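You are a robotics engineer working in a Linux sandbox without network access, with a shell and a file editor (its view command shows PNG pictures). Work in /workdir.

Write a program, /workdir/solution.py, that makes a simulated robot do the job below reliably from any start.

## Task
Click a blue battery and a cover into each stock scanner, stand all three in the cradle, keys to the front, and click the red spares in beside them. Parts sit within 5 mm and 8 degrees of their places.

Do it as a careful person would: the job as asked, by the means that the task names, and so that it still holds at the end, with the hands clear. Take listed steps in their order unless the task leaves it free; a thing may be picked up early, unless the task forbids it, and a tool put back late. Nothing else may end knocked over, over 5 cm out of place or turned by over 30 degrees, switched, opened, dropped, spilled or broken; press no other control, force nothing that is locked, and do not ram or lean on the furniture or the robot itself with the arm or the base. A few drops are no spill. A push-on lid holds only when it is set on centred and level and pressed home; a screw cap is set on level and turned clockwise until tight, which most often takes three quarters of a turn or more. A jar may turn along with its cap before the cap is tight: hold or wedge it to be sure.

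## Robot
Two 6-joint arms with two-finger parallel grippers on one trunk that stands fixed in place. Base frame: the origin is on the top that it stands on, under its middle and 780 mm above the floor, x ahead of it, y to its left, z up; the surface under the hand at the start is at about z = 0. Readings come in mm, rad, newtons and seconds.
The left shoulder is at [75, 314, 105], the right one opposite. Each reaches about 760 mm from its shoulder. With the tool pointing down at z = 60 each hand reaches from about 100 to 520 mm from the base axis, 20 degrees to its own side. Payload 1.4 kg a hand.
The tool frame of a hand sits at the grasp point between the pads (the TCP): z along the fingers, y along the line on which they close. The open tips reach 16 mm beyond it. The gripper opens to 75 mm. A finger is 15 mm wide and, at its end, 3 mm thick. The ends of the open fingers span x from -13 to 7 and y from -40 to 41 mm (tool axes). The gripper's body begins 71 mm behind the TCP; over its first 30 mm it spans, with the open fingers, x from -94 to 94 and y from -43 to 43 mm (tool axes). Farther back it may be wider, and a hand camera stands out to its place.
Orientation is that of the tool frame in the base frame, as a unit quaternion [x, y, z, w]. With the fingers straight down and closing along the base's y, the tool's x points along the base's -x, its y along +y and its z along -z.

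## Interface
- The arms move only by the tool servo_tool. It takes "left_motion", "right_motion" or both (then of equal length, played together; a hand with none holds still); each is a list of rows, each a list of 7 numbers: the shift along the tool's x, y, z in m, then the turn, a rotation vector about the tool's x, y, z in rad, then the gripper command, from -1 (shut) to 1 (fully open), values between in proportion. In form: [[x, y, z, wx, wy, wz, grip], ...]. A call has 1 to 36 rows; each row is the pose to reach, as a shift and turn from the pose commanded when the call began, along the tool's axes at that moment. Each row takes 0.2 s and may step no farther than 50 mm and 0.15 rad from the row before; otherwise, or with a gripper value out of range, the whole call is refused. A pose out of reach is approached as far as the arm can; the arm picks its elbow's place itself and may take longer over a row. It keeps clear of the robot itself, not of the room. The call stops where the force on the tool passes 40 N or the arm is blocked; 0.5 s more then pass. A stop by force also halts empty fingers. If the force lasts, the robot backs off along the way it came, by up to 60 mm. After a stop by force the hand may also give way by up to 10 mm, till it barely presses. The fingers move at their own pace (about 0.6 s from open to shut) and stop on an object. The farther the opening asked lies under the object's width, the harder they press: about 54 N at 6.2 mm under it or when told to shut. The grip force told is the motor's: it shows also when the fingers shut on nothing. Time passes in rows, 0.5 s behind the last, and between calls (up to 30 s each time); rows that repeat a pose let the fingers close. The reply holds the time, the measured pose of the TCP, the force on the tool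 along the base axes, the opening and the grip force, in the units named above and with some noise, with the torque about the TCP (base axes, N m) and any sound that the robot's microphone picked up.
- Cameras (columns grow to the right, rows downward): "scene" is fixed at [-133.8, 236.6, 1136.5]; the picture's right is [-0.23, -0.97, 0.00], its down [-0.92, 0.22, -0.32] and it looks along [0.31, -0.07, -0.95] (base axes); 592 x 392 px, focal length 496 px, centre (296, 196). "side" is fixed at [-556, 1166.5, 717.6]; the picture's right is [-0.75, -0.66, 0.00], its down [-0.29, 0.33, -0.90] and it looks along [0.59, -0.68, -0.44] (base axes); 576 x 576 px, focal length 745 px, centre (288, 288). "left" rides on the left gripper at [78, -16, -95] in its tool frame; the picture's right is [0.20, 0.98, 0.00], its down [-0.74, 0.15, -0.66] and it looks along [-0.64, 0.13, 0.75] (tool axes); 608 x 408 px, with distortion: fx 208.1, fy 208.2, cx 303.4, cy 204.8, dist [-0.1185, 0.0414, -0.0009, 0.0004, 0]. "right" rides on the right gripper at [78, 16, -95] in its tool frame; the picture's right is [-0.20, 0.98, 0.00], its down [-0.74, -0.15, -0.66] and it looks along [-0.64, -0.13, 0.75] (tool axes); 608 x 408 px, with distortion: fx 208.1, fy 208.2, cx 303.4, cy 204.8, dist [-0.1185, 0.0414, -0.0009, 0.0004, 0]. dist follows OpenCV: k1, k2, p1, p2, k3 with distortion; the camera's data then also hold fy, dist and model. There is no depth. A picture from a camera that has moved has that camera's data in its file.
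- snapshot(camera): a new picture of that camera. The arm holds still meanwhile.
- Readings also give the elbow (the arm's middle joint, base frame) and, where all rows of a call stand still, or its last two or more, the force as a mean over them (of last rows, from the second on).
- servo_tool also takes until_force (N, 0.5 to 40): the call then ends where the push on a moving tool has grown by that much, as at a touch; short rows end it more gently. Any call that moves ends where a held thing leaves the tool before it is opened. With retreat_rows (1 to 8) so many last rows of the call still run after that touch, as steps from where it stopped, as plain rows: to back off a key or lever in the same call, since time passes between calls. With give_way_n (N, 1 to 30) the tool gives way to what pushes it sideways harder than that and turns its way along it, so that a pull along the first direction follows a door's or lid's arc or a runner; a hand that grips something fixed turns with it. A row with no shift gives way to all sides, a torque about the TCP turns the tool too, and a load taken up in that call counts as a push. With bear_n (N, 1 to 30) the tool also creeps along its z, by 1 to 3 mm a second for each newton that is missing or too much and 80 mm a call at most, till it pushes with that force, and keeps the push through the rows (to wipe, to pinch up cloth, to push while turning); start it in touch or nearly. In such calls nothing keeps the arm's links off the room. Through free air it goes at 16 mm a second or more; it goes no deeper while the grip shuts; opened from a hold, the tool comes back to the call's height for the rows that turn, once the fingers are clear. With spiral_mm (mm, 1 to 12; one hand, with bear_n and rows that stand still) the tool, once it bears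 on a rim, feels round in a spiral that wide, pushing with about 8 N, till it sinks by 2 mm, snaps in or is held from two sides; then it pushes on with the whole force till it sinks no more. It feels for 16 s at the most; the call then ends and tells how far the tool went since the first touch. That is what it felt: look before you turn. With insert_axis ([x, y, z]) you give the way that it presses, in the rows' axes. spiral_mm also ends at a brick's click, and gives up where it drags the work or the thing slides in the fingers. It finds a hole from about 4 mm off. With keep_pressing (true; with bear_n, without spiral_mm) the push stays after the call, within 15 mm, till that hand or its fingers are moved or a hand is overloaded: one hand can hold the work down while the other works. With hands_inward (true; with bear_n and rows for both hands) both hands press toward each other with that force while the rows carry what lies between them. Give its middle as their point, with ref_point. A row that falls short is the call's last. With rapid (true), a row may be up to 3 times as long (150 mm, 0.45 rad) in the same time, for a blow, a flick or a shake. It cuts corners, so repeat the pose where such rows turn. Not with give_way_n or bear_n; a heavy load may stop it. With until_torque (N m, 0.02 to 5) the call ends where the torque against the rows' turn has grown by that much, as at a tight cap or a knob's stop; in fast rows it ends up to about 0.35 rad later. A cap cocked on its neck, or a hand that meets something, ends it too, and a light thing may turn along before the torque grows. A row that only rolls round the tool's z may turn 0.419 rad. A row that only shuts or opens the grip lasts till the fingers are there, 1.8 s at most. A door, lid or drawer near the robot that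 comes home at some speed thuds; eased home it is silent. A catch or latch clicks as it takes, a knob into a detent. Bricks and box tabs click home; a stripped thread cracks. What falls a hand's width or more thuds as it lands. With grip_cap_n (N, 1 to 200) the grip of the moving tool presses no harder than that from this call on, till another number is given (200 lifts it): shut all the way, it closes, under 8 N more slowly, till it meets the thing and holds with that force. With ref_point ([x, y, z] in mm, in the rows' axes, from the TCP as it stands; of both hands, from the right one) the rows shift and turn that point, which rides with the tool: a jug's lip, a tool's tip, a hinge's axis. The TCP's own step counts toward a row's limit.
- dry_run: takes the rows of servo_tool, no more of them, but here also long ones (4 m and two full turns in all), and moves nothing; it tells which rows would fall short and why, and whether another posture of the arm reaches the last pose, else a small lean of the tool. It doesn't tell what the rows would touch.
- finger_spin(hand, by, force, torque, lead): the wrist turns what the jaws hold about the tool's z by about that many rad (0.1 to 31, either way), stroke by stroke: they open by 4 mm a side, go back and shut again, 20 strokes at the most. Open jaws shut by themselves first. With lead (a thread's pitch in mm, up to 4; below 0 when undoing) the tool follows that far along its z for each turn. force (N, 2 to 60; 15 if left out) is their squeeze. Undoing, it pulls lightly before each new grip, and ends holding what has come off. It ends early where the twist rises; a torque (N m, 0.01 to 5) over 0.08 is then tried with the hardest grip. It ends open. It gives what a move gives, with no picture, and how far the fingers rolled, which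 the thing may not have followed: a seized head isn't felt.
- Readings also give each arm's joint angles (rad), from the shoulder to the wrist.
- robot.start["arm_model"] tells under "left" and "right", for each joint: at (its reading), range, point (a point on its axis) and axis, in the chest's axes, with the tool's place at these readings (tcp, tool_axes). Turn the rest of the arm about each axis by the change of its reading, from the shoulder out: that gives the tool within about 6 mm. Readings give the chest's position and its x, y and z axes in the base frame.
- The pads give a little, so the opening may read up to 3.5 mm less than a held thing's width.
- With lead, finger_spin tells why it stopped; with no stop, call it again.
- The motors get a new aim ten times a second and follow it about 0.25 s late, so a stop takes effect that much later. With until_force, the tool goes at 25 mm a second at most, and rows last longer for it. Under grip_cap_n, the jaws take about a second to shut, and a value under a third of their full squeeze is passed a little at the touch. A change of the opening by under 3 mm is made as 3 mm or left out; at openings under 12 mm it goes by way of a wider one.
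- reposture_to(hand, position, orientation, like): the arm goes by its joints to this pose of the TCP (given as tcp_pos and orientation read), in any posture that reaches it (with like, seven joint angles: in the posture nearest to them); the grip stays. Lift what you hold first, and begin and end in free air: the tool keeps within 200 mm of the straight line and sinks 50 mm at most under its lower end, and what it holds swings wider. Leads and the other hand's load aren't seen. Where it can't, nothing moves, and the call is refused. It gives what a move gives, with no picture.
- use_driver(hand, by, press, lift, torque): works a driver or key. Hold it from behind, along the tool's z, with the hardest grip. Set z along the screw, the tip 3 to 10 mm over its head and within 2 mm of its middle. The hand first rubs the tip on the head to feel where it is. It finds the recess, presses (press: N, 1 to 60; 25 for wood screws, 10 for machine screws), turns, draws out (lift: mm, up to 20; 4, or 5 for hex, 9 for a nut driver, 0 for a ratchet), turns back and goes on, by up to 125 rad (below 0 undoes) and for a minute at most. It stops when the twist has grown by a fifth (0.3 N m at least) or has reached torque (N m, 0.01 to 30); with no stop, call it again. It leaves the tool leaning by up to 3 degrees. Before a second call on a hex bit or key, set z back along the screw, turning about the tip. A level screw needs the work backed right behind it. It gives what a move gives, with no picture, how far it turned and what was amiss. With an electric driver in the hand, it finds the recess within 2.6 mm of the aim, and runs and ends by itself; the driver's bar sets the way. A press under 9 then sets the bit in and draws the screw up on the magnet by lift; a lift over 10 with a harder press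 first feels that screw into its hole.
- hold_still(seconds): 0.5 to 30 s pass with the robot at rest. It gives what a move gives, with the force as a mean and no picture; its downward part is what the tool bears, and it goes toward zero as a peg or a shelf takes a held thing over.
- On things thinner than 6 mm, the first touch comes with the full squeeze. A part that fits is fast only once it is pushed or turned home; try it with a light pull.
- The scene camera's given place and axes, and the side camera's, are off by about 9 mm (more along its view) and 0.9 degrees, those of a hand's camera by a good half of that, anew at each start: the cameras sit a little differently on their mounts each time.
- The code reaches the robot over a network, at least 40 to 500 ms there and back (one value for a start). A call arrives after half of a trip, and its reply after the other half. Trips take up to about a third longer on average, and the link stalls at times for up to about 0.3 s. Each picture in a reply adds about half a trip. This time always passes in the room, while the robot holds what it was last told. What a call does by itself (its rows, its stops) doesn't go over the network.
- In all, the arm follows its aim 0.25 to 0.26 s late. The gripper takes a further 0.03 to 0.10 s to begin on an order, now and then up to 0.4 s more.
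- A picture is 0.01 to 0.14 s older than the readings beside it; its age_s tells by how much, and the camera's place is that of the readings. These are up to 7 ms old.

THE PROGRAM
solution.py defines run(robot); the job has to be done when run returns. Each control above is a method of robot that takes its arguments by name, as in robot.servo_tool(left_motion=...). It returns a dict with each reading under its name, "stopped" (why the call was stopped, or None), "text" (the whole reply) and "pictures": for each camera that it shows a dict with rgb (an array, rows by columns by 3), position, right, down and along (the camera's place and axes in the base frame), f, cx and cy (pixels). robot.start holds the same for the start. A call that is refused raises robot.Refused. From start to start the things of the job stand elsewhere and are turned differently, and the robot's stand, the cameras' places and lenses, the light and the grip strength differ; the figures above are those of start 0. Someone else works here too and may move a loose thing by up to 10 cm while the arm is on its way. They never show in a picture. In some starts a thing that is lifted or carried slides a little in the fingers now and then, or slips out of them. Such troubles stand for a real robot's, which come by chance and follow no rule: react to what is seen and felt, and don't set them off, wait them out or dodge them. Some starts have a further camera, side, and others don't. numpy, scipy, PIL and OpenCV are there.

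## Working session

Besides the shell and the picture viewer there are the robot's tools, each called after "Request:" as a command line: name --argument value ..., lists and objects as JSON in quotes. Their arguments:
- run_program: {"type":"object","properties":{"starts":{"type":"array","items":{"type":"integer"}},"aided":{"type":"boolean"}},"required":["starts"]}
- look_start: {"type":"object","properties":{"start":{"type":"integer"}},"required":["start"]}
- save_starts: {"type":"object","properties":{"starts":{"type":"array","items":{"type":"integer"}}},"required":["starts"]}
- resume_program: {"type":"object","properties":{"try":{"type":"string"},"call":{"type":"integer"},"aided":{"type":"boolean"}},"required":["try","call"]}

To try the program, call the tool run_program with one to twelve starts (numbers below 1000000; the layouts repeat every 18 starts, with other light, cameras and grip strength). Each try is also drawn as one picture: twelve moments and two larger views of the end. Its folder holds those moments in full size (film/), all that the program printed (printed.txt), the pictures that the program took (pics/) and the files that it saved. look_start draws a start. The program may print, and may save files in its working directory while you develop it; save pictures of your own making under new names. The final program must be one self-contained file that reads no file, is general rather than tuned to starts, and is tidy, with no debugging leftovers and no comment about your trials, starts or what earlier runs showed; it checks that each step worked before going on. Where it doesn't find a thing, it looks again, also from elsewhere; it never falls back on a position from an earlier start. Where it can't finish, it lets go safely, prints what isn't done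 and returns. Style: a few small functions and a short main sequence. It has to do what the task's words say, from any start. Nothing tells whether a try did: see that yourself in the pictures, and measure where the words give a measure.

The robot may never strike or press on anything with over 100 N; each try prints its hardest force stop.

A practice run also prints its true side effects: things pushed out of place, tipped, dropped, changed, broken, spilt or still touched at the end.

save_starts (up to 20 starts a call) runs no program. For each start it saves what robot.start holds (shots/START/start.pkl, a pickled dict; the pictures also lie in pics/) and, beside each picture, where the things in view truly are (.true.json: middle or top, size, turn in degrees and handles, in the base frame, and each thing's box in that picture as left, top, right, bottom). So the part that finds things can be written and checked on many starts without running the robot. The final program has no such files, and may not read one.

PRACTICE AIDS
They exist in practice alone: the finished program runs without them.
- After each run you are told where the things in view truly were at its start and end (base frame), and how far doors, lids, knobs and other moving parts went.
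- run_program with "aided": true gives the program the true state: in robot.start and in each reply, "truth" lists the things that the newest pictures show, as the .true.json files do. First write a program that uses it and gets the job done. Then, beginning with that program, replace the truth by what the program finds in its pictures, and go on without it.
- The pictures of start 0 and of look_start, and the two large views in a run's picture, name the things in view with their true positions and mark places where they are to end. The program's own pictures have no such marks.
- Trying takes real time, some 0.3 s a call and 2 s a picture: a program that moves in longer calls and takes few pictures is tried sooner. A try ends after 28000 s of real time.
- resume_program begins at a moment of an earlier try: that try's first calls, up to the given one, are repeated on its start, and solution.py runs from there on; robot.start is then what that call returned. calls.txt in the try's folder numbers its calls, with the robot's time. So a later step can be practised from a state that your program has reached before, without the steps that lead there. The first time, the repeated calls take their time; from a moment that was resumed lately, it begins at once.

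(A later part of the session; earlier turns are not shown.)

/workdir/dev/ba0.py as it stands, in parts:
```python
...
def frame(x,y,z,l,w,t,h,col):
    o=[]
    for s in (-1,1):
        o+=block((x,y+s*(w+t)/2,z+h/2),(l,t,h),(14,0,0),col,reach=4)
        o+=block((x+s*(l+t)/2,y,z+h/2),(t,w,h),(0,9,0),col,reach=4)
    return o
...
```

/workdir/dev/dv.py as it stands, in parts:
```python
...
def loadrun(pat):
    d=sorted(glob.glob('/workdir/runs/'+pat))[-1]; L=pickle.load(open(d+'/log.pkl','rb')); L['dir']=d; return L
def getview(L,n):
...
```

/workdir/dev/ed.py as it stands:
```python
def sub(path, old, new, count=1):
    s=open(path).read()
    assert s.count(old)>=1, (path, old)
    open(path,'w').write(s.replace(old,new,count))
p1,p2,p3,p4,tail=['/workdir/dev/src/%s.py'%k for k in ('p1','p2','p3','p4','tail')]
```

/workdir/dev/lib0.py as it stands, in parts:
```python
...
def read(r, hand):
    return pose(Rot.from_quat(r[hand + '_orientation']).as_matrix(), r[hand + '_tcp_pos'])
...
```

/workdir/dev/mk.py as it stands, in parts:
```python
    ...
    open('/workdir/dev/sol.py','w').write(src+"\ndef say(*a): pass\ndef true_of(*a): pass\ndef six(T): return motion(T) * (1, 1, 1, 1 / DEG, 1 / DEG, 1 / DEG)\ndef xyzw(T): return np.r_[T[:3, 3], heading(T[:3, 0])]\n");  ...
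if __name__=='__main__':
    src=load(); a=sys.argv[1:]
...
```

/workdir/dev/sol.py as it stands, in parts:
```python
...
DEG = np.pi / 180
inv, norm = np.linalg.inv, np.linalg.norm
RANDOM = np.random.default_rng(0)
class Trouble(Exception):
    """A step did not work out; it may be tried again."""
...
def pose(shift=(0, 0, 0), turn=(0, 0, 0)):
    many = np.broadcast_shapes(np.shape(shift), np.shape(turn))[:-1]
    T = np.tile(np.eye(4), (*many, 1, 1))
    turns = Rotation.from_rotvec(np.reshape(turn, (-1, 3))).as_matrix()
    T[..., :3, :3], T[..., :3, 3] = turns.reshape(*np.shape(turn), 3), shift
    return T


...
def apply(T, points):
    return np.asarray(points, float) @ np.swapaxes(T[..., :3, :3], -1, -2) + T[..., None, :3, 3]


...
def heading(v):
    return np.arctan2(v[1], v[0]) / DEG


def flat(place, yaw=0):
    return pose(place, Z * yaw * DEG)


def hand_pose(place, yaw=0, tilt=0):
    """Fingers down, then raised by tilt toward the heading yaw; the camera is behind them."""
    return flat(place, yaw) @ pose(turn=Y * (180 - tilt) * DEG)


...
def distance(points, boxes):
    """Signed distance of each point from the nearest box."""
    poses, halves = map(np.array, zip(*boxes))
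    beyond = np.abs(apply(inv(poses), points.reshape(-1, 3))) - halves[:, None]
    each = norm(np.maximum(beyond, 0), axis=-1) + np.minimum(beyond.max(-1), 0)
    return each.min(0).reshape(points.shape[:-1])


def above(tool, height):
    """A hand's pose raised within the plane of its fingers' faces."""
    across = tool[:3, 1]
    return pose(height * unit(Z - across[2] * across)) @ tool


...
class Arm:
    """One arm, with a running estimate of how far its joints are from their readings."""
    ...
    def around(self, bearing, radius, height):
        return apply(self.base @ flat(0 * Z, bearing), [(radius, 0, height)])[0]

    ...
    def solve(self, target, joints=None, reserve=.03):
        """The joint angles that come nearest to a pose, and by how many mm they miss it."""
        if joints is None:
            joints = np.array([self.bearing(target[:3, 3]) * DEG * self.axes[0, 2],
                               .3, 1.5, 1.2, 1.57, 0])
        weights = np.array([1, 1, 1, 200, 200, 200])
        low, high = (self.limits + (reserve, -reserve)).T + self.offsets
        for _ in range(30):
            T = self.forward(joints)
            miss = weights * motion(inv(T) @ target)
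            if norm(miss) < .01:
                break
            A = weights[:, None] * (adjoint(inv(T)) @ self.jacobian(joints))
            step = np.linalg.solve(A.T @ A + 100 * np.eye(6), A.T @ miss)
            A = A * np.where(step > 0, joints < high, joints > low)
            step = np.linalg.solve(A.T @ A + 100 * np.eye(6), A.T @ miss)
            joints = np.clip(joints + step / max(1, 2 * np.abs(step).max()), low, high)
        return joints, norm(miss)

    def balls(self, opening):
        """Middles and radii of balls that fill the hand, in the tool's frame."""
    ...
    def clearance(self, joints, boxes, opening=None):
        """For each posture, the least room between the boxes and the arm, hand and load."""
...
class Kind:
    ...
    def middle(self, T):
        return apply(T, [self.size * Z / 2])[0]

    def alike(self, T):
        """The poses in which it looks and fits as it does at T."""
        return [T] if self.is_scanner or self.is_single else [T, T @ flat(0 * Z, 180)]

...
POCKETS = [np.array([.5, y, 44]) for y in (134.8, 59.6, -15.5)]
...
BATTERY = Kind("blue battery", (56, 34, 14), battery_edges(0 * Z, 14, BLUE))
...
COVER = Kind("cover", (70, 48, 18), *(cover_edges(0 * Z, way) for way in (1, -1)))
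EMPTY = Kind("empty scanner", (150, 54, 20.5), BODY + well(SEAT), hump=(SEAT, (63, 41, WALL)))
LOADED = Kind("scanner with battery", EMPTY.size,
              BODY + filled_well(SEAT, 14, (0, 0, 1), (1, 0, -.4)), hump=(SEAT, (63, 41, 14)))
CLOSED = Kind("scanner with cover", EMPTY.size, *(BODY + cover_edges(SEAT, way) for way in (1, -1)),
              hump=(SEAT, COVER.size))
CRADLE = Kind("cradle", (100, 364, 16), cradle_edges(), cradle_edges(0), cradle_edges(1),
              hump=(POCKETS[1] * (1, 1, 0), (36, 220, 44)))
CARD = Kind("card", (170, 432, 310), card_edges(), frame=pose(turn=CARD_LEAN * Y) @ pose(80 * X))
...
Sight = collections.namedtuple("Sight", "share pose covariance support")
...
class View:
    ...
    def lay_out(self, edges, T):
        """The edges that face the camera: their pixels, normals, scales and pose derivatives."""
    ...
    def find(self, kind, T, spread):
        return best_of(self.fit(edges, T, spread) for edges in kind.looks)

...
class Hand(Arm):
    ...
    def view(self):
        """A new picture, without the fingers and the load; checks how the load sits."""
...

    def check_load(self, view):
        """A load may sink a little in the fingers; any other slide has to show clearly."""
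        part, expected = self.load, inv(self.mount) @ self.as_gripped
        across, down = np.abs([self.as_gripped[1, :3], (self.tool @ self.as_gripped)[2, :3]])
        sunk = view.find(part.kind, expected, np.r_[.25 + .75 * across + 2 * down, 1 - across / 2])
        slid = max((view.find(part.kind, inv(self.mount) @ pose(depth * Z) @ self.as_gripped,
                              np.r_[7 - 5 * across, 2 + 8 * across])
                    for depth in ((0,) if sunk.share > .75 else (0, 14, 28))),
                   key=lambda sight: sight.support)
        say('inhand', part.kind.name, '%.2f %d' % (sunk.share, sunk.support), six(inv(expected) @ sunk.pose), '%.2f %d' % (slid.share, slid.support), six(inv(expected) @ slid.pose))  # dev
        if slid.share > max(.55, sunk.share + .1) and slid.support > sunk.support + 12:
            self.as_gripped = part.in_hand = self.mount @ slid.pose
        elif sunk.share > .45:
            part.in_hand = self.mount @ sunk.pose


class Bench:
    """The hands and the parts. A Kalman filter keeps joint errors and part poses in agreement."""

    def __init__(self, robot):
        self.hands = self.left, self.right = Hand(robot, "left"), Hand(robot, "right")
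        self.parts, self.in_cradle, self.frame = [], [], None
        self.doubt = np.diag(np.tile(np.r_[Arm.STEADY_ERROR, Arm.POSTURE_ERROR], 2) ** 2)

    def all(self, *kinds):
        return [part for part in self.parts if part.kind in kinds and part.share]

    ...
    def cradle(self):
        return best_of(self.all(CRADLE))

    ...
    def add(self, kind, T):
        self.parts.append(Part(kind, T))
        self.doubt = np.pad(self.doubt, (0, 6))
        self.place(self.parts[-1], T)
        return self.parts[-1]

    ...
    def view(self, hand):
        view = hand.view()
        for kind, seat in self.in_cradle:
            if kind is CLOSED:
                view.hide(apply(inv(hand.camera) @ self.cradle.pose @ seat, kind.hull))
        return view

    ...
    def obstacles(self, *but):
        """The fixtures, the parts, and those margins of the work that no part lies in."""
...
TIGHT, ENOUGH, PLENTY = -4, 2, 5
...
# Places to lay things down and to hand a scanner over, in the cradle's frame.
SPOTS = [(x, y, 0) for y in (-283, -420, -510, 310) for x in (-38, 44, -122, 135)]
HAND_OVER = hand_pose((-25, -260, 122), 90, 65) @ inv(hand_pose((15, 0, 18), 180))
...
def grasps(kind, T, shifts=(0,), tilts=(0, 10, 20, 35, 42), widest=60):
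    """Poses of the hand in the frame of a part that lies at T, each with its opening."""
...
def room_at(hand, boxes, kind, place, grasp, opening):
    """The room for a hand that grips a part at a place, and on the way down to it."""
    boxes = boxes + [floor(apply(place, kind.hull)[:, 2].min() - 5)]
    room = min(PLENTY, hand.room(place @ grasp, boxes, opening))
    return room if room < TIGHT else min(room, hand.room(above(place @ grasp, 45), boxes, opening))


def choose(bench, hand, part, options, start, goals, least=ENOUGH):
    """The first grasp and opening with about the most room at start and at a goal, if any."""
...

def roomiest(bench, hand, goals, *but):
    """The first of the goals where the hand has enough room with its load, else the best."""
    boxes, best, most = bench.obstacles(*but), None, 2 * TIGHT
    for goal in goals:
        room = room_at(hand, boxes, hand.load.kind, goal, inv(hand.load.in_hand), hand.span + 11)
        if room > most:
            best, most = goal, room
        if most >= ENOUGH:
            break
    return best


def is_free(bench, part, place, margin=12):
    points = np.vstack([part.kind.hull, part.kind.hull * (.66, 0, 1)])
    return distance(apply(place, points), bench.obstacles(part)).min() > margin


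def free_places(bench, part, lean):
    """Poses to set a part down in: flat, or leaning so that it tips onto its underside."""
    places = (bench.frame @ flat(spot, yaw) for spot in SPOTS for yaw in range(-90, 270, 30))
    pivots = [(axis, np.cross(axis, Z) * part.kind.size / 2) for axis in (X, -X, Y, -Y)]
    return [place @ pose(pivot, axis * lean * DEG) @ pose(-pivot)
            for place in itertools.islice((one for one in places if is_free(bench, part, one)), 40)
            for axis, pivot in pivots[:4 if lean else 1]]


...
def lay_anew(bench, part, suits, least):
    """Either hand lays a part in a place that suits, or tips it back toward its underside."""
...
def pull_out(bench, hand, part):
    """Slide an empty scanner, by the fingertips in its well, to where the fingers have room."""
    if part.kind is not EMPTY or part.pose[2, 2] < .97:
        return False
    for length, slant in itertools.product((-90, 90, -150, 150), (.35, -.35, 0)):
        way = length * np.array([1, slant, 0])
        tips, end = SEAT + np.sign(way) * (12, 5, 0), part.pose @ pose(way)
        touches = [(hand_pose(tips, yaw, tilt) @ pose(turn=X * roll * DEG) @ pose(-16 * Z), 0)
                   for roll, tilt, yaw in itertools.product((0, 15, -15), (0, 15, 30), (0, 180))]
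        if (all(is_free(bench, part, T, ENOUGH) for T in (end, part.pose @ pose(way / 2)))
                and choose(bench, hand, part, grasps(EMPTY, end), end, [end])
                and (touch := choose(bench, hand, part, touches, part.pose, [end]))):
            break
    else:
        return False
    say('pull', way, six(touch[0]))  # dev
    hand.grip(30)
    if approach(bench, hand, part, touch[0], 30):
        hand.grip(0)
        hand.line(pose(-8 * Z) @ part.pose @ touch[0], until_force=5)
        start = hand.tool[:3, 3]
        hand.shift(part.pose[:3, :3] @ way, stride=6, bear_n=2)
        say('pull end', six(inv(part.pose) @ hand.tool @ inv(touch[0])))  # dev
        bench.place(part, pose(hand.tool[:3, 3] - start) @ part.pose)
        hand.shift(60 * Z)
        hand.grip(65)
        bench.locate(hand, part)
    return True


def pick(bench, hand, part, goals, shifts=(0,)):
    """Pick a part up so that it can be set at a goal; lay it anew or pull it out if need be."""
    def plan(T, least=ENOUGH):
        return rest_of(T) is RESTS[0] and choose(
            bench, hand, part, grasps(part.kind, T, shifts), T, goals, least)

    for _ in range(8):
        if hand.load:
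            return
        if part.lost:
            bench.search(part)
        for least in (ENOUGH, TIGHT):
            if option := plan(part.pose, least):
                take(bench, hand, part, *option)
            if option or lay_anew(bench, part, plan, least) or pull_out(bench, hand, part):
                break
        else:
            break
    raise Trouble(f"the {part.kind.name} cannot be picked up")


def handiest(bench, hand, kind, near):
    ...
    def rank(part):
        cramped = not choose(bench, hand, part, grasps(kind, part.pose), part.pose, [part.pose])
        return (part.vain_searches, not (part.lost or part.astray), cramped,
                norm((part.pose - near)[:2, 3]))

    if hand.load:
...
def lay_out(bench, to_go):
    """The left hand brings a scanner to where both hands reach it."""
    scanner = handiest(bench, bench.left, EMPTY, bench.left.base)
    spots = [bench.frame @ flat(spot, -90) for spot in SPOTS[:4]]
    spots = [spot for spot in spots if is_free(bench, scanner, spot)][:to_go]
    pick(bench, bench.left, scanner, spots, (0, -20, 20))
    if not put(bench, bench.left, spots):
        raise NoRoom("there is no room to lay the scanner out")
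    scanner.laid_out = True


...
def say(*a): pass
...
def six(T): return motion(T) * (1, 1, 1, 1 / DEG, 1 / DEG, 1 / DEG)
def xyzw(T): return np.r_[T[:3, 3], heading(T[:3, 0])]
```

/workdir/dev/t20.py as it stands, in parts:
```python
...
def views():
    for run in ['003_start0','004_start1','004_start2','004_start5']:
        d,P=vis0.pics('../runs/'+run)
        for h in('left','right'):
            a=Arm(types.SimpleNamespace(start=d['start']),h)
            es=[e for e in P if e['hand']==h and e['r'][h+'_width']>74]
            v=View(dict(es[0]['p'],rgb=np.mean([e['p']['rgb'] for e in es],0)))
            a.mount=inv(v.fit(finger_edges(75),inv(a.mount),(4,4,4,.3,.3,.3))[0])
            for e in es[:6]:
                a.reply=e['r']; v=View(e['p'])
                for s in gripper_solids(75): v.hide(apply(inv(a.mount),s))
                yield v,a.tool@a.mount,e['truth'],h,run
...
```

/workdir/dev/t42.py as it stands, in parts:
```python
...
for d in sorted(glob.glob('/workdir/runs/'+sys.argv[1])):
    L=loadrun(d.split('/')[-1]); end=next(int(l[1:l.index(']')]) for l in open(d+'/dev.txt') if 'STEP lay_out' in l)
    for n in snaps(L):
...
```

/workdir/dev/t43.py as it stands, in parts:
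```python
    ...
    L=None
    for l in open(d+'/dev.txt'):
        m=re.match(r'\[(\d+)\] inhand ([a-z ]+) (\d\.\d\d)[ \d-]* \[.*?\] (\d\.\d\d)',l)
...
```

```bash
cd /workdir/dev && cat > /tmp/e.py <<'EOF'
from ed import *
s=open(p3).read()
a=s.index('    def check_load('); b=s.index('class Bench:')
s=s[:a]+'''    def check_load(self, view):
        """A load may sink a little in the fingers; any other slide has to show clearly."""
        part, expected = self.load, inv(self.mount) @ self.as_gripped
        across, down = np.abs([self.as_gripped[1, :3], (self.tool @ self.as_gripped)[2, :3]])
        sunk = view.find(part.kind, expected, np.r_[.3 + .7 * across + 2 * down, 1 - across / 2])
        lowered = [inv(self.camera) @ pose(-depth * Z) @ self.tool @ part.in_hand
                   for depth in ((0,) if sunk.share > .75 else (0, 14, 28))]
        slid = max((view.find(part.kind, T, np.r_[7 - 5 * across, 2 + 8 * across]) for T in lowered),
                   key=lambda sight: sight.support)
        say('inhand', part.kind.name, '%.2f %d' % (sunk.share, sunk.support), six(inv(expected) @ sunk.pose), '%.2f %d' % (slid.share, slid.support), six(inv(expected) @ slid.pose))  # dev
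        if slid.share > max(.55, sunk.share + .1) and slid.support > sunk.support + 13:
            part.in_hand = self.mount @ slid.pose
        elif sunk.share > .45:
            part.in_hand = self.mount @ sunk.pose


'''+s[b:]
open(p3,'w').write(s)
EOF
PYTHONPATH=. python3 /tmp/e.py; cat > t44.py <<'EOF'
# planning test on the maps of old runs: rebuild a bench from part poses
from dv import *
import sys,sol
sol.say=lambda *a:print('   ',*a)
def rebuilt(pat,n):
    L=loadrun(pat); st=L['states'][n]
    b=Bench(types.SimpleNamespace(start=L['start']))
    for p in st['parts']:
        q=b.add(globals()[p['kind'][1]],np.float64(p['pose'])); q.pose=np.float64(p['pose']); q.share=p['share']
    b.frame=b.cradle.pose
    for h,d in zip(b.hands,st['hands']): h.errors=d['errors']
    return b
def first(pat,key):
    d=loadrun(pat)['dir']; return next(int(l[1:l.index(']')]) for l in open(d+'/dev.txt') if key in l)
if __name__=='__main__':
  for d in sorted(glob.glob('/workdir/runs/'+sys.argv[1])):
    pat=d.split('/')[-1]; b=rebuilt(pat,first(pat,'STEP lay_out')); print(pat); t=time.time()
    def take(bench,hand,part,grasp,opening):
        hand.load=part; hand.as_gripped=part.in_hand=inv(grasp); print('    take',hand.side,part.kind.name,xyzw(part.pose).round(),grasp[:3,3].round(),round(heading(-grasp[:3,0])),round(np.arccos(-grasp[2,2])/DEG),'%.1f s'%(time.time()-t)); return True
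    def put(bench,hand,places):
        part,place=hand.load,roomiest(bench,hand,places)
        if place is None: return False
        print('      put',xyzw(place).round()); hand.load=None; part.in_hand=None; part.pose=place; return True
    def approach(bench,hand,part,*a): raise Trouble('pull')
    sol.take,sol.put,sol.approach=take,put,approach
    for h in b.hands: h.grip=lambda *a:0
    for k in (3,2,1):
        try: sol.lay_out(b,k)
        except Trouble as e: print('   TROUBLE',e)
EOF
python3 t44.py '02[24]*' 2>&1 | sed 's/  */ /g' | tail -120
```

```text
022_start1
 take left empty scanner [207. 518. 9. 143.] [ 0. 0. 18.] 0 0 0.1 s
 put [202. -61. 8. -90.]
 pull [-90. 31.5 -0. ] [-23.7 5. 36.5 0. 180. 0. ]
 TROUBLE pull
 pull [-90. 31.5 -0. ] [-23.7 5. 36.5 0. 180. 0. ]
 TROUBLE pull
022_start2
 take left empty scanner [250. 604. 7. 86.] [ 0. 0. 18.] 0 0 0.2 s
 put [204. -10. 7. -90.]
 pull [-90. 31.5 -0. ] [-27.7 9.14 35.43 2.84 163.69 -21.55]
 TROUBLE pull
 pull [-90. 31.5 -0. ] [-27.7 9.14 35.43 2.84 163.69 -21.55]
 TROUBLE pull
022_start3
 take left empty scanner [253. 588. 7. 1.] [ 0. 0. 18.] 0 0 0.1 s
 put [201. -13. 7. -89.]
 take left empty scanner [416. 538. 5. 2.] [ 0. 0. 18.] 0 0 0.2 s
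 put [117. -14. 7. -89.]
 pull [-90. -31.5 -0. ] [-27.84 -5. 35.95 0. 165. 0. ]
 TROUBLE pull
022_start6
 take left empty scanner [280. 575. 9. -1.] [ 0. 0. 18.] 0 0 0.2 s
 put [209. -13. 8. -91.]
 take left empty scanner [442. 521. 7. 0.] [ 0. 0. 18.] 0 10 0.4 s
 put [125. -11. 8. -91.]
 pull [-90. -31.5 -0. ] [-27.84 -5. 35.95 0. 165. 0. ]
 TROUBLE pull
024_start0
 take left empty scanner [206. 571. 7. 5.] [ 0. 0. 18.] 0 0 0.2 s
 put [212. -11. 8. -90.]
 pull [-90. 31.5 -0. ] [-27.84 5. 35.95 0. 165. 0. ]
 TROUBLE pull
 pull [-90. 31.5 -0. ] [-27.84 5. 35.95 0. 165. 0. ]
 TROUBLE pull
024_start10
 take left empty scanner [198. 596. 8. 25.] [ 0. 0. 18.] 0 0 0.1 s
 put [206. -12. 7. -89.]
 take left empty scanner [417. 542. 4. 3.] [ 0. 0. 18.] 0 0 0.2 s
 put [122. -14. 7. -89.]
 pull [-90. -31.5 -0. ] [-27.84 -5. 35.95 0. 165. 0. ]
 TROUBLE pull
024_start11
 take left empty scanner [221. 591. 9. 160.] [ 0. 0. 18.] 0 0 0.2 s
 put [216. -14. 9. -90.]
 take left empty scanner [446. 522. 6. 1.] [ 0. 0. 18.] 0 10 0.6 s
 put [298. -15. 9. -90.]
 lay anew left 0 27
 take left empty scanner [395. 630. 6. 4.] [-45. 0. 20.] 0 40 9.6 s
 put [132. -13. 9. -90.]
 take left empty scanner [132. -13. 9. -90.] [ 0. 0. 18.] 0 0 9.6 s
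 put [132. -13. 9. -90.]
024_start12
 take left empty scanner [280. 588. 6. 91.] [ 0. 0. 18.] 0 0 0.1 s
 put [209. -10. 8. -89.]
 take left empty scanner [420. 540. 5. 3.] [ 0. 0. 18.] 0 0 0.2 s
 put [125. -12. 8. -89.]
 pull [-90. -31.5 -0. ] [-27.84 -5. 35.95 0. 165. 0. ]
 TROUBLE pull
024_start5
 take left empty scanner [218. 587. 9. 42.] [ 0. 0. 18.] 0 0 0.2 s
 put [207. -15. 9. -90.]
 take left empty scanner [432. 623. 3. -3.] [20. 0. 19.] 0 20 0.6 s
 put [123. -15. 9. -90.]
 pull [-90. 31.5 -0. ] [-27.84 5. 35.95 0. 165. 0. ]
 TROUBLE pull
024_start7
 take left empty scanner [275. 585. 8. 0.] [ 0. 0. 18.] 0 0 0.1 s
 put [221. -13. 9. -90.]
 pull [-90. 31.5 -0. ] [-27.84 5. 35.95 0. 165. 0. ]
 TROUBLE pull
 pull [-90. 31.5 -0. ] [-27.84 5. 35.95 0. 165. 0. ]
 TROUBLE pull
024_start8
 lay anew left 0 26
 take left empty scanner [ 218. 571. 7. -155.] [ 0. 0. 18.] 180 0 16.6 s
 put [220. -11. 9. 1.]
 take left empty scanner [220. -11. 9. 1.] [ 0. 0. 18.] 0 0 16.7 s
 put [220. -11. 9. -89.]
 take left empty scanner [430. 539. 7. 2.] [-20. 0. 18.] 0 0 17.0 s
 put [302. -10. 9. -89.]
 pull [-90. -31.5 -0. ] [-27.84 -5. 35.95 0. 165. 0. ]
 TROUBLE pull
024_start9
 take left empty scanner [226. 597. 8. 142.] [ 0. 0. 18.] 0 0 0.1 s
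 put [218. -15. 8. -90.]
 take left empty scanner [421. 618. 4. -5.] [ 0. 0. 18.] 0 10 0.4 s
 put [134. -15. 8. -90.]
 pull [-90. 31.5 -0. ] [-27.7 9.14 35.43 2.84 163.69 -21.55]
 TROUBLE pull
```

```bash
cd /workdir/dev && grep -c "pull end" ../runs/02[24]*/dev.txt | tr '\n' ' ' | sed 's/..\/runs\///g'; python3 - <<'EOF'
s=open('t44.py').read()
s=s.replace("sol.say=lambda *a:print('   ',*a)","last=[None]\ndef _say(*a):\n    last[0]=a; print('   ',*a[:2],*(a[2:] if a[0]!='pull' else ()))\nsol.say=_say")
s=s.replace("raise Trouble('pull')","part.pose=part.pose@pose(last[0][1]); return False")
open('t44.py','w').write(s)
EOF
python3 t44.py '02[24]*' 2>&1 | sed 's/  */ /g; s/take left empty scanner/T/' | tr '\n' ';' | sed 's/;02/\n02/g'
```

```text
022_start1/dev.txt:2 022_start2/dev.txt:2 022_start3/dev.txt:1 022_start6/dev.txt:1 024_start0/dev.txt:1 024_start10/dev.txt:6 024_start11/dev.txt:0 024_start12/dev.txt:1 024_start5/dev.txt:0 024_start7/dev.txt:2 024_start8/dev.txt:0 024_start9/dev.txt:2 
Still running in the background as job /tmp/bash_jobs.1000/a50682be167f (pid 6646).
```

```bash
cd /workdir/dev && kill -- -$(cat /tmp/bash_jobs.1000/a50682be167f/pid); timeout 100 python3 -u t44.py '022_start1' 2>&1 | sed 's/  */ /g; s/take left empty scanner/T/'
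```

```text
022_start1
 T [207. 518. 9. 143.] [ 0. 0. 18.] 0 0 0.1 s
 put [202. -61. 8. -90.]
 pull [-90. 31.5 -0. ]
 T [331. 516. 6. 2.] [ 0. 0. 18.] 0 0 0.2 s
 put [284. -61. 8. -90.]
 pull [-90. -31.5 -0. ]
 T [329. 562. 6. -3.] [ 0. 0. 18.] 0 0 0.9 s
 put [118. -61. 8. -90.]
```

```bash
cd /workdir/dev && for p in 022_start2 022_start3 022_start6 024_start0 024_start10 024_start11; do timeout 40 python3 -u t44.py $p 2>&1 | sed 's/  */ /g; s/take left empty scanner/T/' | tr '\n' ';'; echo; done
```

```text
022_start2; T [250. 604. 7. 86.] [ 0. 0. 18.] 0 0 0.1 s; put [204. -10. 7. -90.]; pull [-90. 31.5 -0. ]; T [331. 566. 7. 2.] [ 0. 0. 18.] 0 0 0.3 s; put [120. -10. 7. -90.]; pull [-90. -31.5 -0. ]; pull [-90. -31.5 -0. ]; pull [-90. -31.5 -0. ]; pull [-90. -31.5 -0. ]; pull [-90. -31.5 -0. ];
022_start3; T [253. 588. 7. 1.] [ 0. 0. 18.] 0 0 0.1 s; put [201. -13. 7. -89.]; T [416. 538. 5. 2.] [ 0. 0. 18.] 0 0 0.2 s; put [117. -14. 7. -89.]; pull [-90. -31.5 -0. ]; pull [-90. -31.5 -0. ]; pull [-90. -31.5 -0. ]; pull [-90. -31.5 -0. ];
022_start6; T [280. 575. 9. -1.] [ 0. 0. 18.] 0 0 0.2 s; put [209. -13. 8. -91.]; T [442. 521. 7. 0.] [ 0. 0. 18.] 0 10 0.5 s; put [125. -11. 8. -91.]; pull [-90. -31.5 -0. ]; pull [-90. -31.5 -0. ]; pull [-90. -31.5 -0. ];
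024_start0; T [206. 571. 7. 5.] [ 0. 0. 18.] 0 0 0.1 s; put [212. -11. 8. -90.]; pull [-90. 31.5 -0. ]; T [337. 564. 4. 1.] [ 0. 0. 18.] 0 0 0.3 s; put [128. -11. 8. -90.]; pull [-90. -31.5 -0. ]; pull [-90. -31.5 -0. ]; pull [-90. -31.5 -0. ]; pull [-90. -31.5 -0. ];
024_start10; T [198. 596. 8. 25.] [ 0. 0. 18.] 0 0 0.1 s; put [206. -12. 7. -89.]; T [417. 542. 4. 3.] [ 0. 0. 18.] 0 0 0.2 s; put [122. -14. 7. -89.]; pull [-90. -31.5 -0. ]; pull [-90. -31.5 -0. ]; pull [-90. -31.5 -0. ]; pull [-90. -31.5 -0. ];
024_start11; T [221. 591. 9. 160.] [ 0. 0. 18.] 0 0 0.2 s; put [216. -14. 9. -90.]; T [446. 522. 6. 1.] [ 0. 0. 18.] 0 10 0.5 s; put [298. -15. 9. -90.]; lay anew left 0 27; T [395. 630. 6. 4.] [-45. 0. 20.] 0 40 9.1 s; put [132. -13. 9. -90.]; T [132. -13. 9. -90.] [ 0. 0. 18.] 0 0 9.2 s; put [132. -13. 9. -90.];
```

```bash
cd /workdir/dev && cat > t45.py <<'EOF'
from t44 import *
def why2(b,hand,kind,place,grasp,op):
    out=[]
    for h in (0,45):
        j,miss=hand.solve(above(place@grasp,h),reserve=.09); bx=b.obstacles()
        c=[hand.clearance(j,[x],op) for x in bx]; k=int(np.argmin(c))
        out.append('miss %.0f room %.0f %s'%(miss,c[k],(2*bx[k][1]).round()))
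    return out,j.round(2)
for pat in ('024_start0','022_start2','024_start10'):
    b=rebuilt(pat,first(pat,'STEP lay_out')); print(pat,xyzw(inv(b.frame)@b.all(CARD)[0].pose))
    for g,op in list(grasps(EMPTY,np.eye(4),(0,),(0,20))):
        print(' ',six(g).round(),*why2(b,b.left,EMPTY,b.frame@flat((44,-283,0),-90),g,op))
    for y in (-273,-283,-293,-303):
        print(y,[(x,round(max(room_at(b.left,b.obstacles(),EMPTY,b.frame@flat((x,y,0),-90),*o) for o in grasps(EMPTY,np.eye(4),(0,),(0,))))) for x in (-130,-120,-40,20,30,40,50)])
EOF
python3 t45.py
```

```text
024_start0 [78.99 -6.95 -2.94  1.42]
  [  0.   0.  18.   0. 180.   0.] ['miss 0 room 53 [170. 432. 310.]', 'miss 0 room 60 [170. 432. 310.]'] [ 0.99  0.62  1.23  1.29  1.57 -0.58]
  [   0.    0.   18. -180.    0.    0.] ['miss 70 room -23 [170. 432. 310.]', 'miss 70 room -1 [170. 432. 310.]'] [0.69 0.38 1.62 1.17 1.44 1.97]
  [  0.   0.  19.   0. 160.   0.] ['miss 0 room 40 [170. 432. 310.]', 'miss 0 room 56 [170. 432. 310.]'] [ 0.9   0.34  1.63  0.89  1.36 -0.64]
  [   0.    0.   19. -177.    0.   31.] ['miss 93 room -17 [170. 432. 310.]', 'miss 93 room 0 [170. 432. 310.]'] [0.77 0.55 1.32 1.45 1.67 1.97]
-273 [(-130, 5), (-120, 5), (-40, 5), (20, 5), (30, 5), (40, 5), (50, 5)]
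-283 [(-130, 5), (-120, 5), (-40, 5), (20, 5), (30, 5), (40, 5), (50, 5)]
-293 [(-130, 5), (-120, 5), (-40, 5), (20, 5), (30, 5), (40, 5), (50, 5)]
-303 [(-130, 5), (-120, 5), (-40, 5), (20, 5), (30, 5), (40, 5), (50, 5)]
022_start2 [86.46  2.91 -2.73  0.2 ]
  [  0.   0.  18.   0. 180.   0.] ['miss 0 room 63 [170. 432. 310.]', 'miss 0 room 70 [170. 432. 310.]'] [ 1.    0.59  1.27  1.28  1.57 -0.57]
  [   0.    0.   18. -180.    0.    0.] ['miss 79 room -25 [170. 432. 310.]', 'miss 79 room -3 [170. 432. 310.]'] [0.68 0.36 1.65 1.16 1.43 1.93]
  [  0.   0.  19.   0. 160.   0.] ['miss 0 room 46 [170. 432. 310.]', 'miss 0 room 64 [170. 432. 310.]'] [ 0.92  0.31  1.66  0.88  1.36 -0.62]
  [   0.    0.   19. -177.    0.   31.] ['miss 101 room -10 [170. 432. 310.]', 'miss 101 room -2 [170. 432. 310.]'] [0.76 0.52 1.36 1.42 1.66 1.93]
-273 [(-130, 5), (-120, 5), (-40, 5), (20, 5), (30, 5), (40, 5), (50, 5)]
-283 [(-130, 5), (-120, 5), (-40, 5), (20, 5), (30, 5), (40, 5), (50, 5)]
-293 [(-130, 5), (-120, 5), (-40, 5), (20, 5), (30, 5), (40, 5), (50, 5)]
-303 [(-130, 5), (-120, 5), (-40, 5), (20, 5), (30, 5), (40, 5), (50, 5)]
024_start10 [ 67.55 -28.32  -2.42   0.58]
  [  0.   0.  18.   0. 180.   0.] ['miss 0 room 31 [170. 432. 310.]', 'miss 0 room 35 [170. 432. 310.]'] [ 1.    0.61  1.25  1.29  1.57 -0.55]
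  [   0.    0.   18. -180.    0.    0.] ['miss 72 room -37 [170. 432. 310.]', 'miss 72 room -15 [170. 432. 310.]'] [0.69 0.36 1.64 1.16 1.44 1.99]
  [  0.   0.  19.   0. 160.   0.] ['miss 0 room 15 [170. 432. 310.]', 'miss 0 room 32 [170. 432. 310.]'] [ 0.91  0.32  1.66  0.88  1.37 -0.61]
  [   0.    0.   19. -177.    0.   31.] ['miss 93 room -37 [170. 432. 310.]', 'miss 93 room -14 [170. 432. 310.]'] [0.78 0.54 1.34 1.45 1.66 1.99]
-273 [(-130, 5), (-120, 5), (-40, 5), (20, 5), (30, 5), (40, 5), (50, 5)]
-283 [(-130, 5), (-120, 5), (-40, 5), (20, 5), (30, 5), (40, 5), (50, 5)]
-293 [(-130, 5), (-120, 5), (-40, 5), (20, 5), (30, 5), (40, 5), (50, 5)]
-303 [(-130, 5), (-120, 5), (-40, 5), (20, 5), (30, 5), (40, 5), (50, 5)]
```

```bash
cd /workdir/dev && cat > /tmp/e.py <<'EOF'
from ed import *
sub(p4,'''def is_free(bench, part, place, margin=12):
    points = np.vstack([part.kind.hull, part.kind.hull * (.66, 0, 1)])
    return distance(apply(place, points), bench.obstacles(part)).min() > margin
''','''def is_free(bench, part, place, margin, *but):
    points = np.vstack([part.kind.hull, part.kind.hull * (.66, 0, 1)])
    return distance(apply(place, points), bench.obstacles(part, *but)).min() > margin
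''')
sub(p4,'''    pivots = [(axis, np.cross(axis, Z) * part.kind.size / 2) for axis in (X, -X, Y, -Y)]
    return [place @ pose(pivot, axis * lean * DEG) @ pose(-pivot)
            for place in itertools.islice((one for one in places if is_free(bench, part, one)), 40)
            for axis, pivot in pivots[:4 if lean else 1]]
''','''    free = itertools.islice((place for place in places if is_free(bench, part, place, 12)), 40)
    pivots = [(axis, np.cross(axis, Z) * part.kind.size / 2) for axis in (X, -X, Y, -Y)]
    return [place @ pose(pivot, axis * lean * DEG) @ pose(-pivot)
            for place in free for axis, pivot in pivots[:4 if lean else 1]]
''')
sub(p4,'''if is_free(bench, scanner, spot)][:to_go]''','''if is_free(bench, scanner, spot, ENOUGH, *bench.all(CARD))]''')
sub(p4,'''    pick(bench, bench.left, scanner, spots, (0, -20, 20))
    if not put(bench, bench.left, spots):''','''    pick(bench, bench.left, scanner, spots[:to_go], (0, -20, 20))
    if not put(bench, bench.left, spots[:to_go]):''')
sub(p4,'(-38, 44, -122, 135)','(-40, 38, -118, 135)')
sub(p4,'boxes, best, most = bench.obstacles(*but), None, 2 * TIGHT','boxes, best, most = bench.obstacles(*but), None, -9')
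sub(p1,'''            joints = np.clip(joints + step / max(1, 2 * np.abs(step).max()), low, high)
''','''            joints = np.clip(joints + step / max(1, 2 * np.abs(step).max()), low, high)
            if norm(step) < 2e-5 * norm(miss):
                break
''')
EOF
PYTHONPATH=. python3 /tmp/e.py; cat > t46.py <<'EOF'
from t44 import *
b=rebuilt('024_start0',first('024_start0','STEP lay_out'))
h=b.left; Ts=[hand_pose(h.around(*RANDOM.uniform((-90,100,20),(90,520,160))),RANDOM.uniform(-180,180),RANDOM.uniform(-40,60)) for _ in range(600)]
import sol,re,inspect,textwrap
src=textwrap.dedent(inspect.getsource(Arm.solve))
ref=None
for thr in (0,2e-5,1e-4,3e-4,1e-3):
    ns=dict(vars(sol)); exec(src.replace('2e-5',str(thr)),ns); t=time.time()
    r=np.array([ns['solve'](h,T,reserve=.09)[1] for T in Ts]); ref=r if ref is None else ref
    print(thr,'%.1f ms'%((time.time()-t)/.6),(r<1).sum(),np.abs(r-ref).max(),np.percentile(np.abs(r-ref),95))
EOF
python3 t46.py
```

```text
0 10.2 ms 261 0.0 0.0
2e-05 3.8 ms 261 0.003423169309058949 0.0005440917828202884
0.0001 3.4 ms 261 0.07297037986049304 0.016130262080531543
0.0003 3.3 ms 261 0.851243937490608 0.23107741723014052
0.001 3.0 ms 261 10.117845787371465 4.451087343199346
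```

```bash
cd /workdir/dev && sed -i 's/2e-5 \* norm(miss)/1e-4 * norm(miss)/' src/p1.py && timeout 400 python3 -u t44.py '02[24]*' 2>&1 | sed 's/  */ /g; s/take left empty scanner/T/; s/\[ 0. 0. 18.\] 0 0//' | tr '\n' ';' | sed 's/;02/\n02/g'
```

```text
022_start1; T [207. 518. 9. 143.]  0.1 s; put [200. -61. 8. -90.]; pull [-90. 31.5 -0. ]; T [331. 516. 6. 2.]  0.2 s; put [278. -61. 8. -90.]; pull [-90. -31.5 -0. ]; T [329. 562. 6. -3.]  0.9 s; put [122. -61. 8. -90.]
022_start2; T [250. 604. 7. 86.]  0.1 s; put [202. -10. 7. -90.]; pull [-90. 31.5 -0. ]; T [331. 566. 7. 2.]  0.2 s; put [280. -10. 7. -90.]; pull [-90. -31.5 -0. ]; T [310. 608. 4. 1.]  1.1 s; put [124. -10. 7. -90.]
022_start3; T [253. 588. 7. 1.]  0.1 s; put [199. -13. 7. -89.]; T [416. 538. 5. 2.]  0.2 s; put [277. -12. 7. -89.]; pull [-90. -31.5 -0. ]; T [322. 612. 5. -3.]  0.7 s; put [121. -14. 7. -89.]
022_start6; T [280. 575. 9. -1.]  0.1 s; put [207. -13. 8. -91.]; T [442. 521. 7. 0.] [ 0. 0. 18.] 0 10 0.2 s; put [129. -11. 8. -91.]; T [443. 623. 5. -5.] [20. 0. 19.] 0 20 0.5 s; put [285. -15. 8. -91.]
024_start0; T [206. 571. 7. 5.]  0.1 s; put [210. -11. 8. -90.]; pull [-90. 31.5 -0. ]; T [337. 564. 4. 1.]  0.2 s; put [288. -11. 8. -90.]; pull [-90. -31.5 -0. ]; T [336. 611. 3. -4.]  1.1 s; put [132. -11. 8. -90.]
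024_start10; T [198. 596. 8. 25.]  0.1 s; put [204. -12. 7. -89.]; T [417. 542. 4. 3.]  0.1 s; put [126. -14. 7. -89.]; pull [-90. -31.5 -0. ]; T [323. 616. 3. -3.]  0.6 s; put [282. -11. 7. -89.]
024_start11; T [221. 591. 9. 160.]  0.1 s; put [214. -14. 9. -90.]; T [446. 522. 6. 1.] [ 0. 0. 18.] 0 10 0.2 s; put [292. -14. 9. -90.]; lay anew left 0 27; T [395. 630. 6. 4.] [-45. 0. 20.] 0 40 4.3 s; put [136. -13. 9. -90.]; T [136. -13. 9. -90.]  4.3 s; put [136. -13. 9. -90.]
024_start12; T [280. 588. 6. 91.]  0.1 s; put [207. -10. 8. -89.]; T [420. 540. 5. 3.]  0.2 s; put [129. -12. 8. -89.]; pull [-90. -31.5 -0. ]; T [326. 614. 3. -3.]  0.9 s; put [285. -9. 8. -89.]
024_start5; T [218. 587. 9. 42.]  0.1 s; put [205. -15. 9. -90.]; T [432. 623. 3. -3.] [20. 0. 19.] 0 20 0.3 s; put [127. -15. 9. -90.]; pull [-90. 31.5 -0. ]; T [345. 552. 4. 2.]  1.1 s; put [283. -16. 9. -90.]
024_start7; T [275. 585. 8. 0.]  0.1 s; put [219. -13. 9. -90.]; pull [-90. 31.5 -0. ]; T [347. 563. 6. 1.]  0.2 s; put [297. -14. 9. -90.]; pull [-90. -31.5 -0. ]; T [345. 609. 6. -4.]  0.9 s; put [141. -13. 9. -90.]
024_start8; lay anew left 0 25; T [ 218. 571. 7. -155.] [ 0. 0. 18.] 180 0 6.7 s; put [218. -12. 9. 1.]; T [218. -12. 9. 1.]  6.7 s; put [218. -12. 9. -89.]; T [430. 539. 7. 2.] [-20. 0. 18.] 0 0 6.8 s; put [296. -10. 9. -89.]; pull [-90. -31.5 -0. ]; T [336. 613. 5. -3.]  7.5 s; put [140. -13. 9. -89.]
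024_start9; T [226. 597. 8. 142.]  0.1 s; put [216. -15. 8. -90.]; T [421. 618. 4. -5.] [ 0. 0. 18.] 0 10 0.1 s; put [294. -15. 8. -90.]; pull [-90. 31.5 -0. ]; T [331. 547. 7. 1.]  0.3 s; put [138. -15. 8. -90.];
```

```bash
cd /workdir/dev && grep -E "pull|STEP lay|TROUB|\] locate empty" ../runs/024_start10/dev.txt | head -50 | cut -c1-130
```

```text
[17] STEP lay_out
[20] locate empty scanner 0.98
[37] locate empty scanner 1.00
[37] STEP lay_out
[42] locate empty scanner 0.81
[62] locate empty scanner 0.85
[62] STEP lay_out
[62] pull [-90.  -31.5  -0. ] [-27.8  -5.   36.    0.  165.    0. ]
[67] locate empty scanner 0.83
[75] pull touch [-0.4 -0.5  2.2  0.1  0.1 -0.1]
[76] pull end [-67.5 -19.3   5.4   2.7  -4.6  -0.8]
[79] locate empty scanner 0.90
[82] locate empty scanner 0.98
[102] locate empty scanner 1.00
[118] TROUBLE the blue battery is not in the fingers
[138] locate empty scanner 1.00
[173] locate empty scanner 0.85
[213] locate empty scanner 1.00
[397] pull [90  0  0] [   0.3   -0.    55.  -180.     0.     0. ]
[408] pull touch [ 0.4 -0.5  1.4 -0.1  0.1 -0.1]
[409] pull end [89.3 -3.1 -6.1 -0.9  0.3 -0.4]
[412] pull [ 90.  -31.5   0. ] [   0.3   -5.    55.  -180.     0.     0. ]
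[425] pull touch [ 0.3 -0.7  0.8  0.   0.1  0.1]
[426] pull end [ 90.6 -34.4  -5.6  -0.5  -0.2   0.1]
[429] pull [ 90.  -31.5   0. ] [   0.3   -5.    55.  -180.     0.     0. ]
[440] pull touch [ 0.4 -1.   2.1 -0.   0.1 -0.1]
[441] pull end [ 90.  -33.7  -3.5  -0.3  -0.1  -0.2]
[444] pull [90  0  0] [   0.3   -0.    55.  -180.     0.     0. ]
[453] pull touch [ 1.6 -0.8  1.  -0.  -0.1  0.2]
[454] pull end [91.2 -4.1 -4.5 -0.8 -0.1  0.1]
[457] TROUBLE the scanner with cover is not where it was
[460] pull [ 90.  -31.5   0. ] [   0.3   -5.    55.  -180.     0.     0. ]
[469] pull touch [ 1.2 -0.2  2.3  0.1 -0.1 -0. ]
[470] pull end [ 90.2 -33.5  -4.3  -0.5  -0.1   0.2]
[631] TROUBLE the red spare is not in the fingers
[649] TROUBLE the red spare cannot be found
[714] TROUBLE the red spare does not click
[768] TROUBLE the red spare does not click
[832] TROUBLE the red spare does not click
```

```bash
cd /workdir/dev && cat > /tmp/e.py <<'EOF'
from ed import *
sub(p4,'''    if part.kind is not EMPTY or part.pose[2, 2] < .97:
        return False
''','''    if part.kind is not EMPTY or part.pose[2, 2] < .97 or not cramped(bench, hand, part, part.pose):
        return False
''')
sub(p4,'''                and choose(bench, hand, part, grasps(EMPTY, end), end, [end])
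''','''                and not cramped(bench, hand, part, end)
''')
sub(p4,'''def roomiest(''','''def cramped(bench, hand, part, T):
    return not choose(bench, hand, part, grasps(part.kind, T), T, [T])


def roomiest(''')
sub(p4,'''        cramped = not choose(bench, hand, part, grasps(kind, part.pose), part.pose, [part.pose])
        return (part.vain_searches, not (part.lost or part.astray), cramped,
                norm((part.pose - near)[:2, 3]))
''','''        return (part.vain_searches, not (part.lost or part.astray),
                cramped(bench, hand, part, part.pose), norm((part.pose - near)[:2, 3]))
''')
sub(p4,'if option or lay_anew(bench, part, plan, least) or pull_out(bench, hand, part):','if option or pull_out(bench, hand, part) or lay_anew(bench, part, plan, least):')
EOF
PYTHONPATH=. python3 /tmp/e.py; cat > t47.py <<'EOF'
# the whole job with stubs: planning only
from t44 import *
def stub(b,log):
    t=time.time()
    def take(bench,hand,part,grasp,opening):
        r=room_at(hand,bench.obstacles(part),part.kind,part.pose,grasp,opening)
        hand.load=part; hand.as_gripped=part.in_hand=inv(grasp); part.astray=False
        log.append('%s%s %s x%d y%d t%d r%.0f'%(hand.side[0],part.kind.name[0]+part.kind.name[-1],part.pose[:2,3].astype(int).tolist(),grasp[0,3],round(heading(-grasp[:3,0])),round(np.arccos(-grasp[2,2])/DEG),r)); return True
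    def put(bench,hand,places):
        part,place=hand.load,roomiest(bench,hand,places)
        if place is None: return False
        log.append('put%s up%s'%(xyzw(place).astype(int).tolist(),place[2,:3].round(1).tolist()) if place[2,2]<.9 or abs(xyzw(place)[3]+90)>9 else 'put'); hand.load=None; part.in_hand=None
        half=np.ptp(part.kind.hull,axis=0); u=place[2,:3]/half; k=np.abs(u).argmax(); up=np.eye(3)[k]*np.sign(u[k])
        R=pose(turn=Rotation.align_vectors([Z],[place[:3,:3]@up])[0].as_rotvec())@place; R[:3,3]=0
        pts=apply(R,part.kind.hull); R[:3,3]=part.kind.middle(place)*(1,1,0)+6*Z-pts.min(0)-np.ptp(pts,axis=0)*(.5,.5,0)
        part.pose=place if place[2,2]>.9 else R; return True
    def approach(bench,hand,part,*a): part.pose=part.pose@pose(last[0][1]); log.append('pull'); return False
    def click_in(bench,hand,host,seat):
        part=hand.load; hosts=[host] if host.kind is CRADLE else bench.all(host.kind)
        log.append('seat'+str([round(max(room_at(hand,bench.obstacles(h),part.kind,g,inv(part.in_hand),hand.span+11) for g in part.kind.alike(h.pose@seat))) for h in hosts]))
        hand.load=None; part.share=0; return True
    def hand_over(bench,scanner):
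        sol.pick(bench,bench.right,scanner,[bench.frame@HAND_OVER],(15,30)); bench.right.load=None; bench.left.load=scanner
    def let_go(bench,hand): hand.load=None
    sol.take,sol.put,sol.approach,sol.click_in,sol.hand_over,sol.let_go=take,put,approach,click_in,hand_over,let_go
    sol.lower=lambda *a:0
    sol.say=lambda *a:last.__setitem__(0,a)
    sol.print=lambda *a:0
    for h in b.hands: h.grip=lambda *a:0; h.view=lambda:types.SimpleNamespace(find=lambda *a:Sight(0,np.eye(4),0,0))
STEPS=([(sol.lay_out,k) for k in (3,2,1)]+[(sol.fit,BATTERY,EMPTY,LOADED)]*3+[(sol.fit,COVER,LOADED,CLOSED)]*3+[(sol.stand,p) for p in POCKETS]+[(sol.add_spare,)]*2)
if __name__=='__main__':
  for d in sorted(glob.glob('/workdir/runs/'+sys.argv[1])):
    pat=d.split('/')[-1]; b=rebuilt(pat,first(pat,'STEP lay_out')); log=[]; stub(b,log); t=time.time()
    for s in STEPS:
        try: s[0](b,*s[1:])
        except Trouble as e: log.append('TROUBLE %s'%e); break
    print(pat,'%.0fs'%(time.time()-t),'; '.join(x for x in log if x!='put' and not (' t0 r5' in x and ' x0 ' in x) and not re.fullmatch(r'seat\[[5, ]*\]',x)) if (re:=__import__('re')) else '')
EOF
timeout 500 python3 -u t47.py '02[24]*'
```

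```text
022_start1 8s pull; pull; rcr [470, -293] x0 y0 t10 r4; rcr [467, -210] x0 y0 t10 r5; rsr [200, -60] x15 y180 t0 r5; rsr [278, -60] x15 y180 t0 r5; rsr [122, -60] x15 y180 t0 r5; put[200, -60, 7, -60] up[0.0, 0.0, 1.0]; rre [200, -60] x0 y90 t35 r5
022_start2 7s pull; pull; rcr [468, -245] x0 y0 t10 r5; rcr [485, -162] x0 y0 t20 r5; rsr [201, -9] x15 y180 t0 r5; rsr [279, -9] x15 y180 t0 r5; rsr [123, -9] x15 y180 t0 r5; lre [299, -240] x0 y-90 t40 r5; put[201, -9, 7, -59] up[0.0, 0.0, 1.0]; rre [201, -9] x0 y90 t35 r5
022_start3 8s pull; rcr [464, -246] x0 y0 t10 r5; rcr [461, -163] x0 y0 t10 r5; rsr [198, -13] x15 y180 t0 r5; rsr [276, -12] x15 y180 t0 r5; rsr [120, -14] x15 y180 t0 r5; lre [296, -243] x0 y-90 t40 r5; put[198, -13, 7, -59] up[0.0, 0.0, 1.0]; rre [198, -13] x0 y90 t35 r5
022_start6 8s ler [441, 521] x0 y0 t10 r5; ler [442, 622] x20 y0 t20 r3; rcr [467, -254] x0 y0 t10 r5; rcr [466, -171] x0 y0 t10 r5; rsr [207, -13] x15 y180 t0 r5; rsr [285, -15] x15 y180 t0 r5; rsr [129, -10] x15 y180 t0 r5; lre [299, -245] x0 y-90 t40 r5; put[207, -13, 8, -31] up[0.0, 0.0, 1.0]; rre [207, -13] x0 y90 t35 r5
024_start0 7s pull; pull; rcr [477, -247] x0 y0 t10 r5; rcr [475, -165] x0 y0 t10 r5; rsr [209, -10] x15 y180 t0 r5; rsr [287, -10] x15 y180 t0 r5; rsr [131, -11] x15 y180 t0 r5; lre [310, -242] x0 y-90 t40 r5; put[209, -10, 7, -59] up[0.0, 0.0, 1.0]; rre [209, -10] x0 y90 t35 r5; rre [390, -162] x0 y90 t10 r5
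024_start10 1s pull; rcr [470, -245] x0 y0 t10 r5; rcr [465, -162] x0 y0 t10 r5; rsr [204, -12] x15 y180 t0 r5; rsr [282, -10] x15 y180 t0 r5; rsr [126, -14] x15 y180 t0 r5; rre [285, -237] x0 y-90 t35 r5
024_start11 8s ler [445, 522] x0 y0 t10 r5; pull; rcr [458, -242] x0 y0 t10 r5; rcr [456, -159] x0 y0 t10 r5; rsr [213, -13] x15 y180 t0 r5; rsr [291, -14] x15 y180 t0 r5; rsr [135, -13] x15 y180 t0 r5; lre [291, -237] x0 y-90 t40 r5; put[213, -13, 8, -60] up[0.0, 0.0, 1.0]; rre [213, -13] x0 y90 t35 r5
024_start12 7s pull; rcr [474, -243] x0 y0 t10 r5; rcr [486, -171] x0 y180 t20 r5; rsr [207, -10] x15 y180 t0 r5; rsr [285, -8] x15 y180 t0 r5; rsr [129, -11] x15 y180 t0 r5; lre [305, -239] x0 y-90 t40 r5; put[207, -10, 7, -28] up[0.0, 0.0, 1.0]; rre [207, -10] x0 y90 t35 r5; rre [385, -158] x0 y90 t10 r5
024_start5 7s ler [432, 623] x20 y0 t20 r5; pull; rcr [470, -253] x0 y0 t10 r5; rcr [467, -170] x0 y0 t10 r5; rsr [205, -15] x15 y180 t0 r5; rsr [283, -15] x15 y180 t0 r5; rsr [127, -15] x15 y180 t0 r5; lre [302, -247] x0 y-90 t40 r5; put[205, -15, 8, -30] up[0.0, 0.0, 1.0]; rre [205, -15] x0 y90 t35 r5
024_start7 7s pull; pull; seat[5, 5, -99]; seat[5, 5, -99]; rcr [490, -250] x0 y0 t20 r5; rcr [490, -158] x0 y0 t10 r5; rsr [218, -13] x15 y180 t0 r5; rsr [296, -13] x15 y180 t0 r5; rsr [140, -13] x15 y180 t0 r5; lre [322, -242] x0 y-90 t40 r5; put[218, -13, 9, -60] up[0.0, 0.0, 1.0]; rre [218, -13] x0 y90 t35 r5; rre [403, -163] x0 y0 t20 r5
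024_start8 14s put[217, -11, 8, 1] up[0.0, 0.0, 1.0]; ler [430, 539] x-20 y0 t0 r5; pull; rcr [487, -241] x0 y0 t10 r5; rcr [483, -158] x0 y0 t10 r5; rsr [217, -11] x15 y180 t0 r5; rsr [295, -10] x15 y180 t0 r5; rsr [139, -12] x15 y180 t0 r5; lre [320, -237] x0 y-90 t40 r5; put[217, -11, 8, -58] up[0.0, 0.0, 1.0]; rre [217, -11] x0 y90 t35 r5; rre [398, -156] x0 y0 t20 r5
024_start9 7s ler [421, 617] x0 y0 t10 r5; pull; ler [330, 546] x0 y0 t0 r4; rcr [482, -248] x0 y0 t10 r5; rcr [479, -165] x0 y0 t10 r5; rsr [215, -15] x15 y180 t0 r5; rsr [293, -15] x15 y180 t0 r5; rsr [137, -15] x15 y180 t0 r5; lre [316, -242] x0 y-90 t40 r5; put[215, -15, 7, -60] up[0.0, 0.0, 1.0]; rre [215, -15] x0 y90 t35 r5; rre [393, -162] x0 y90 t10 r5
```

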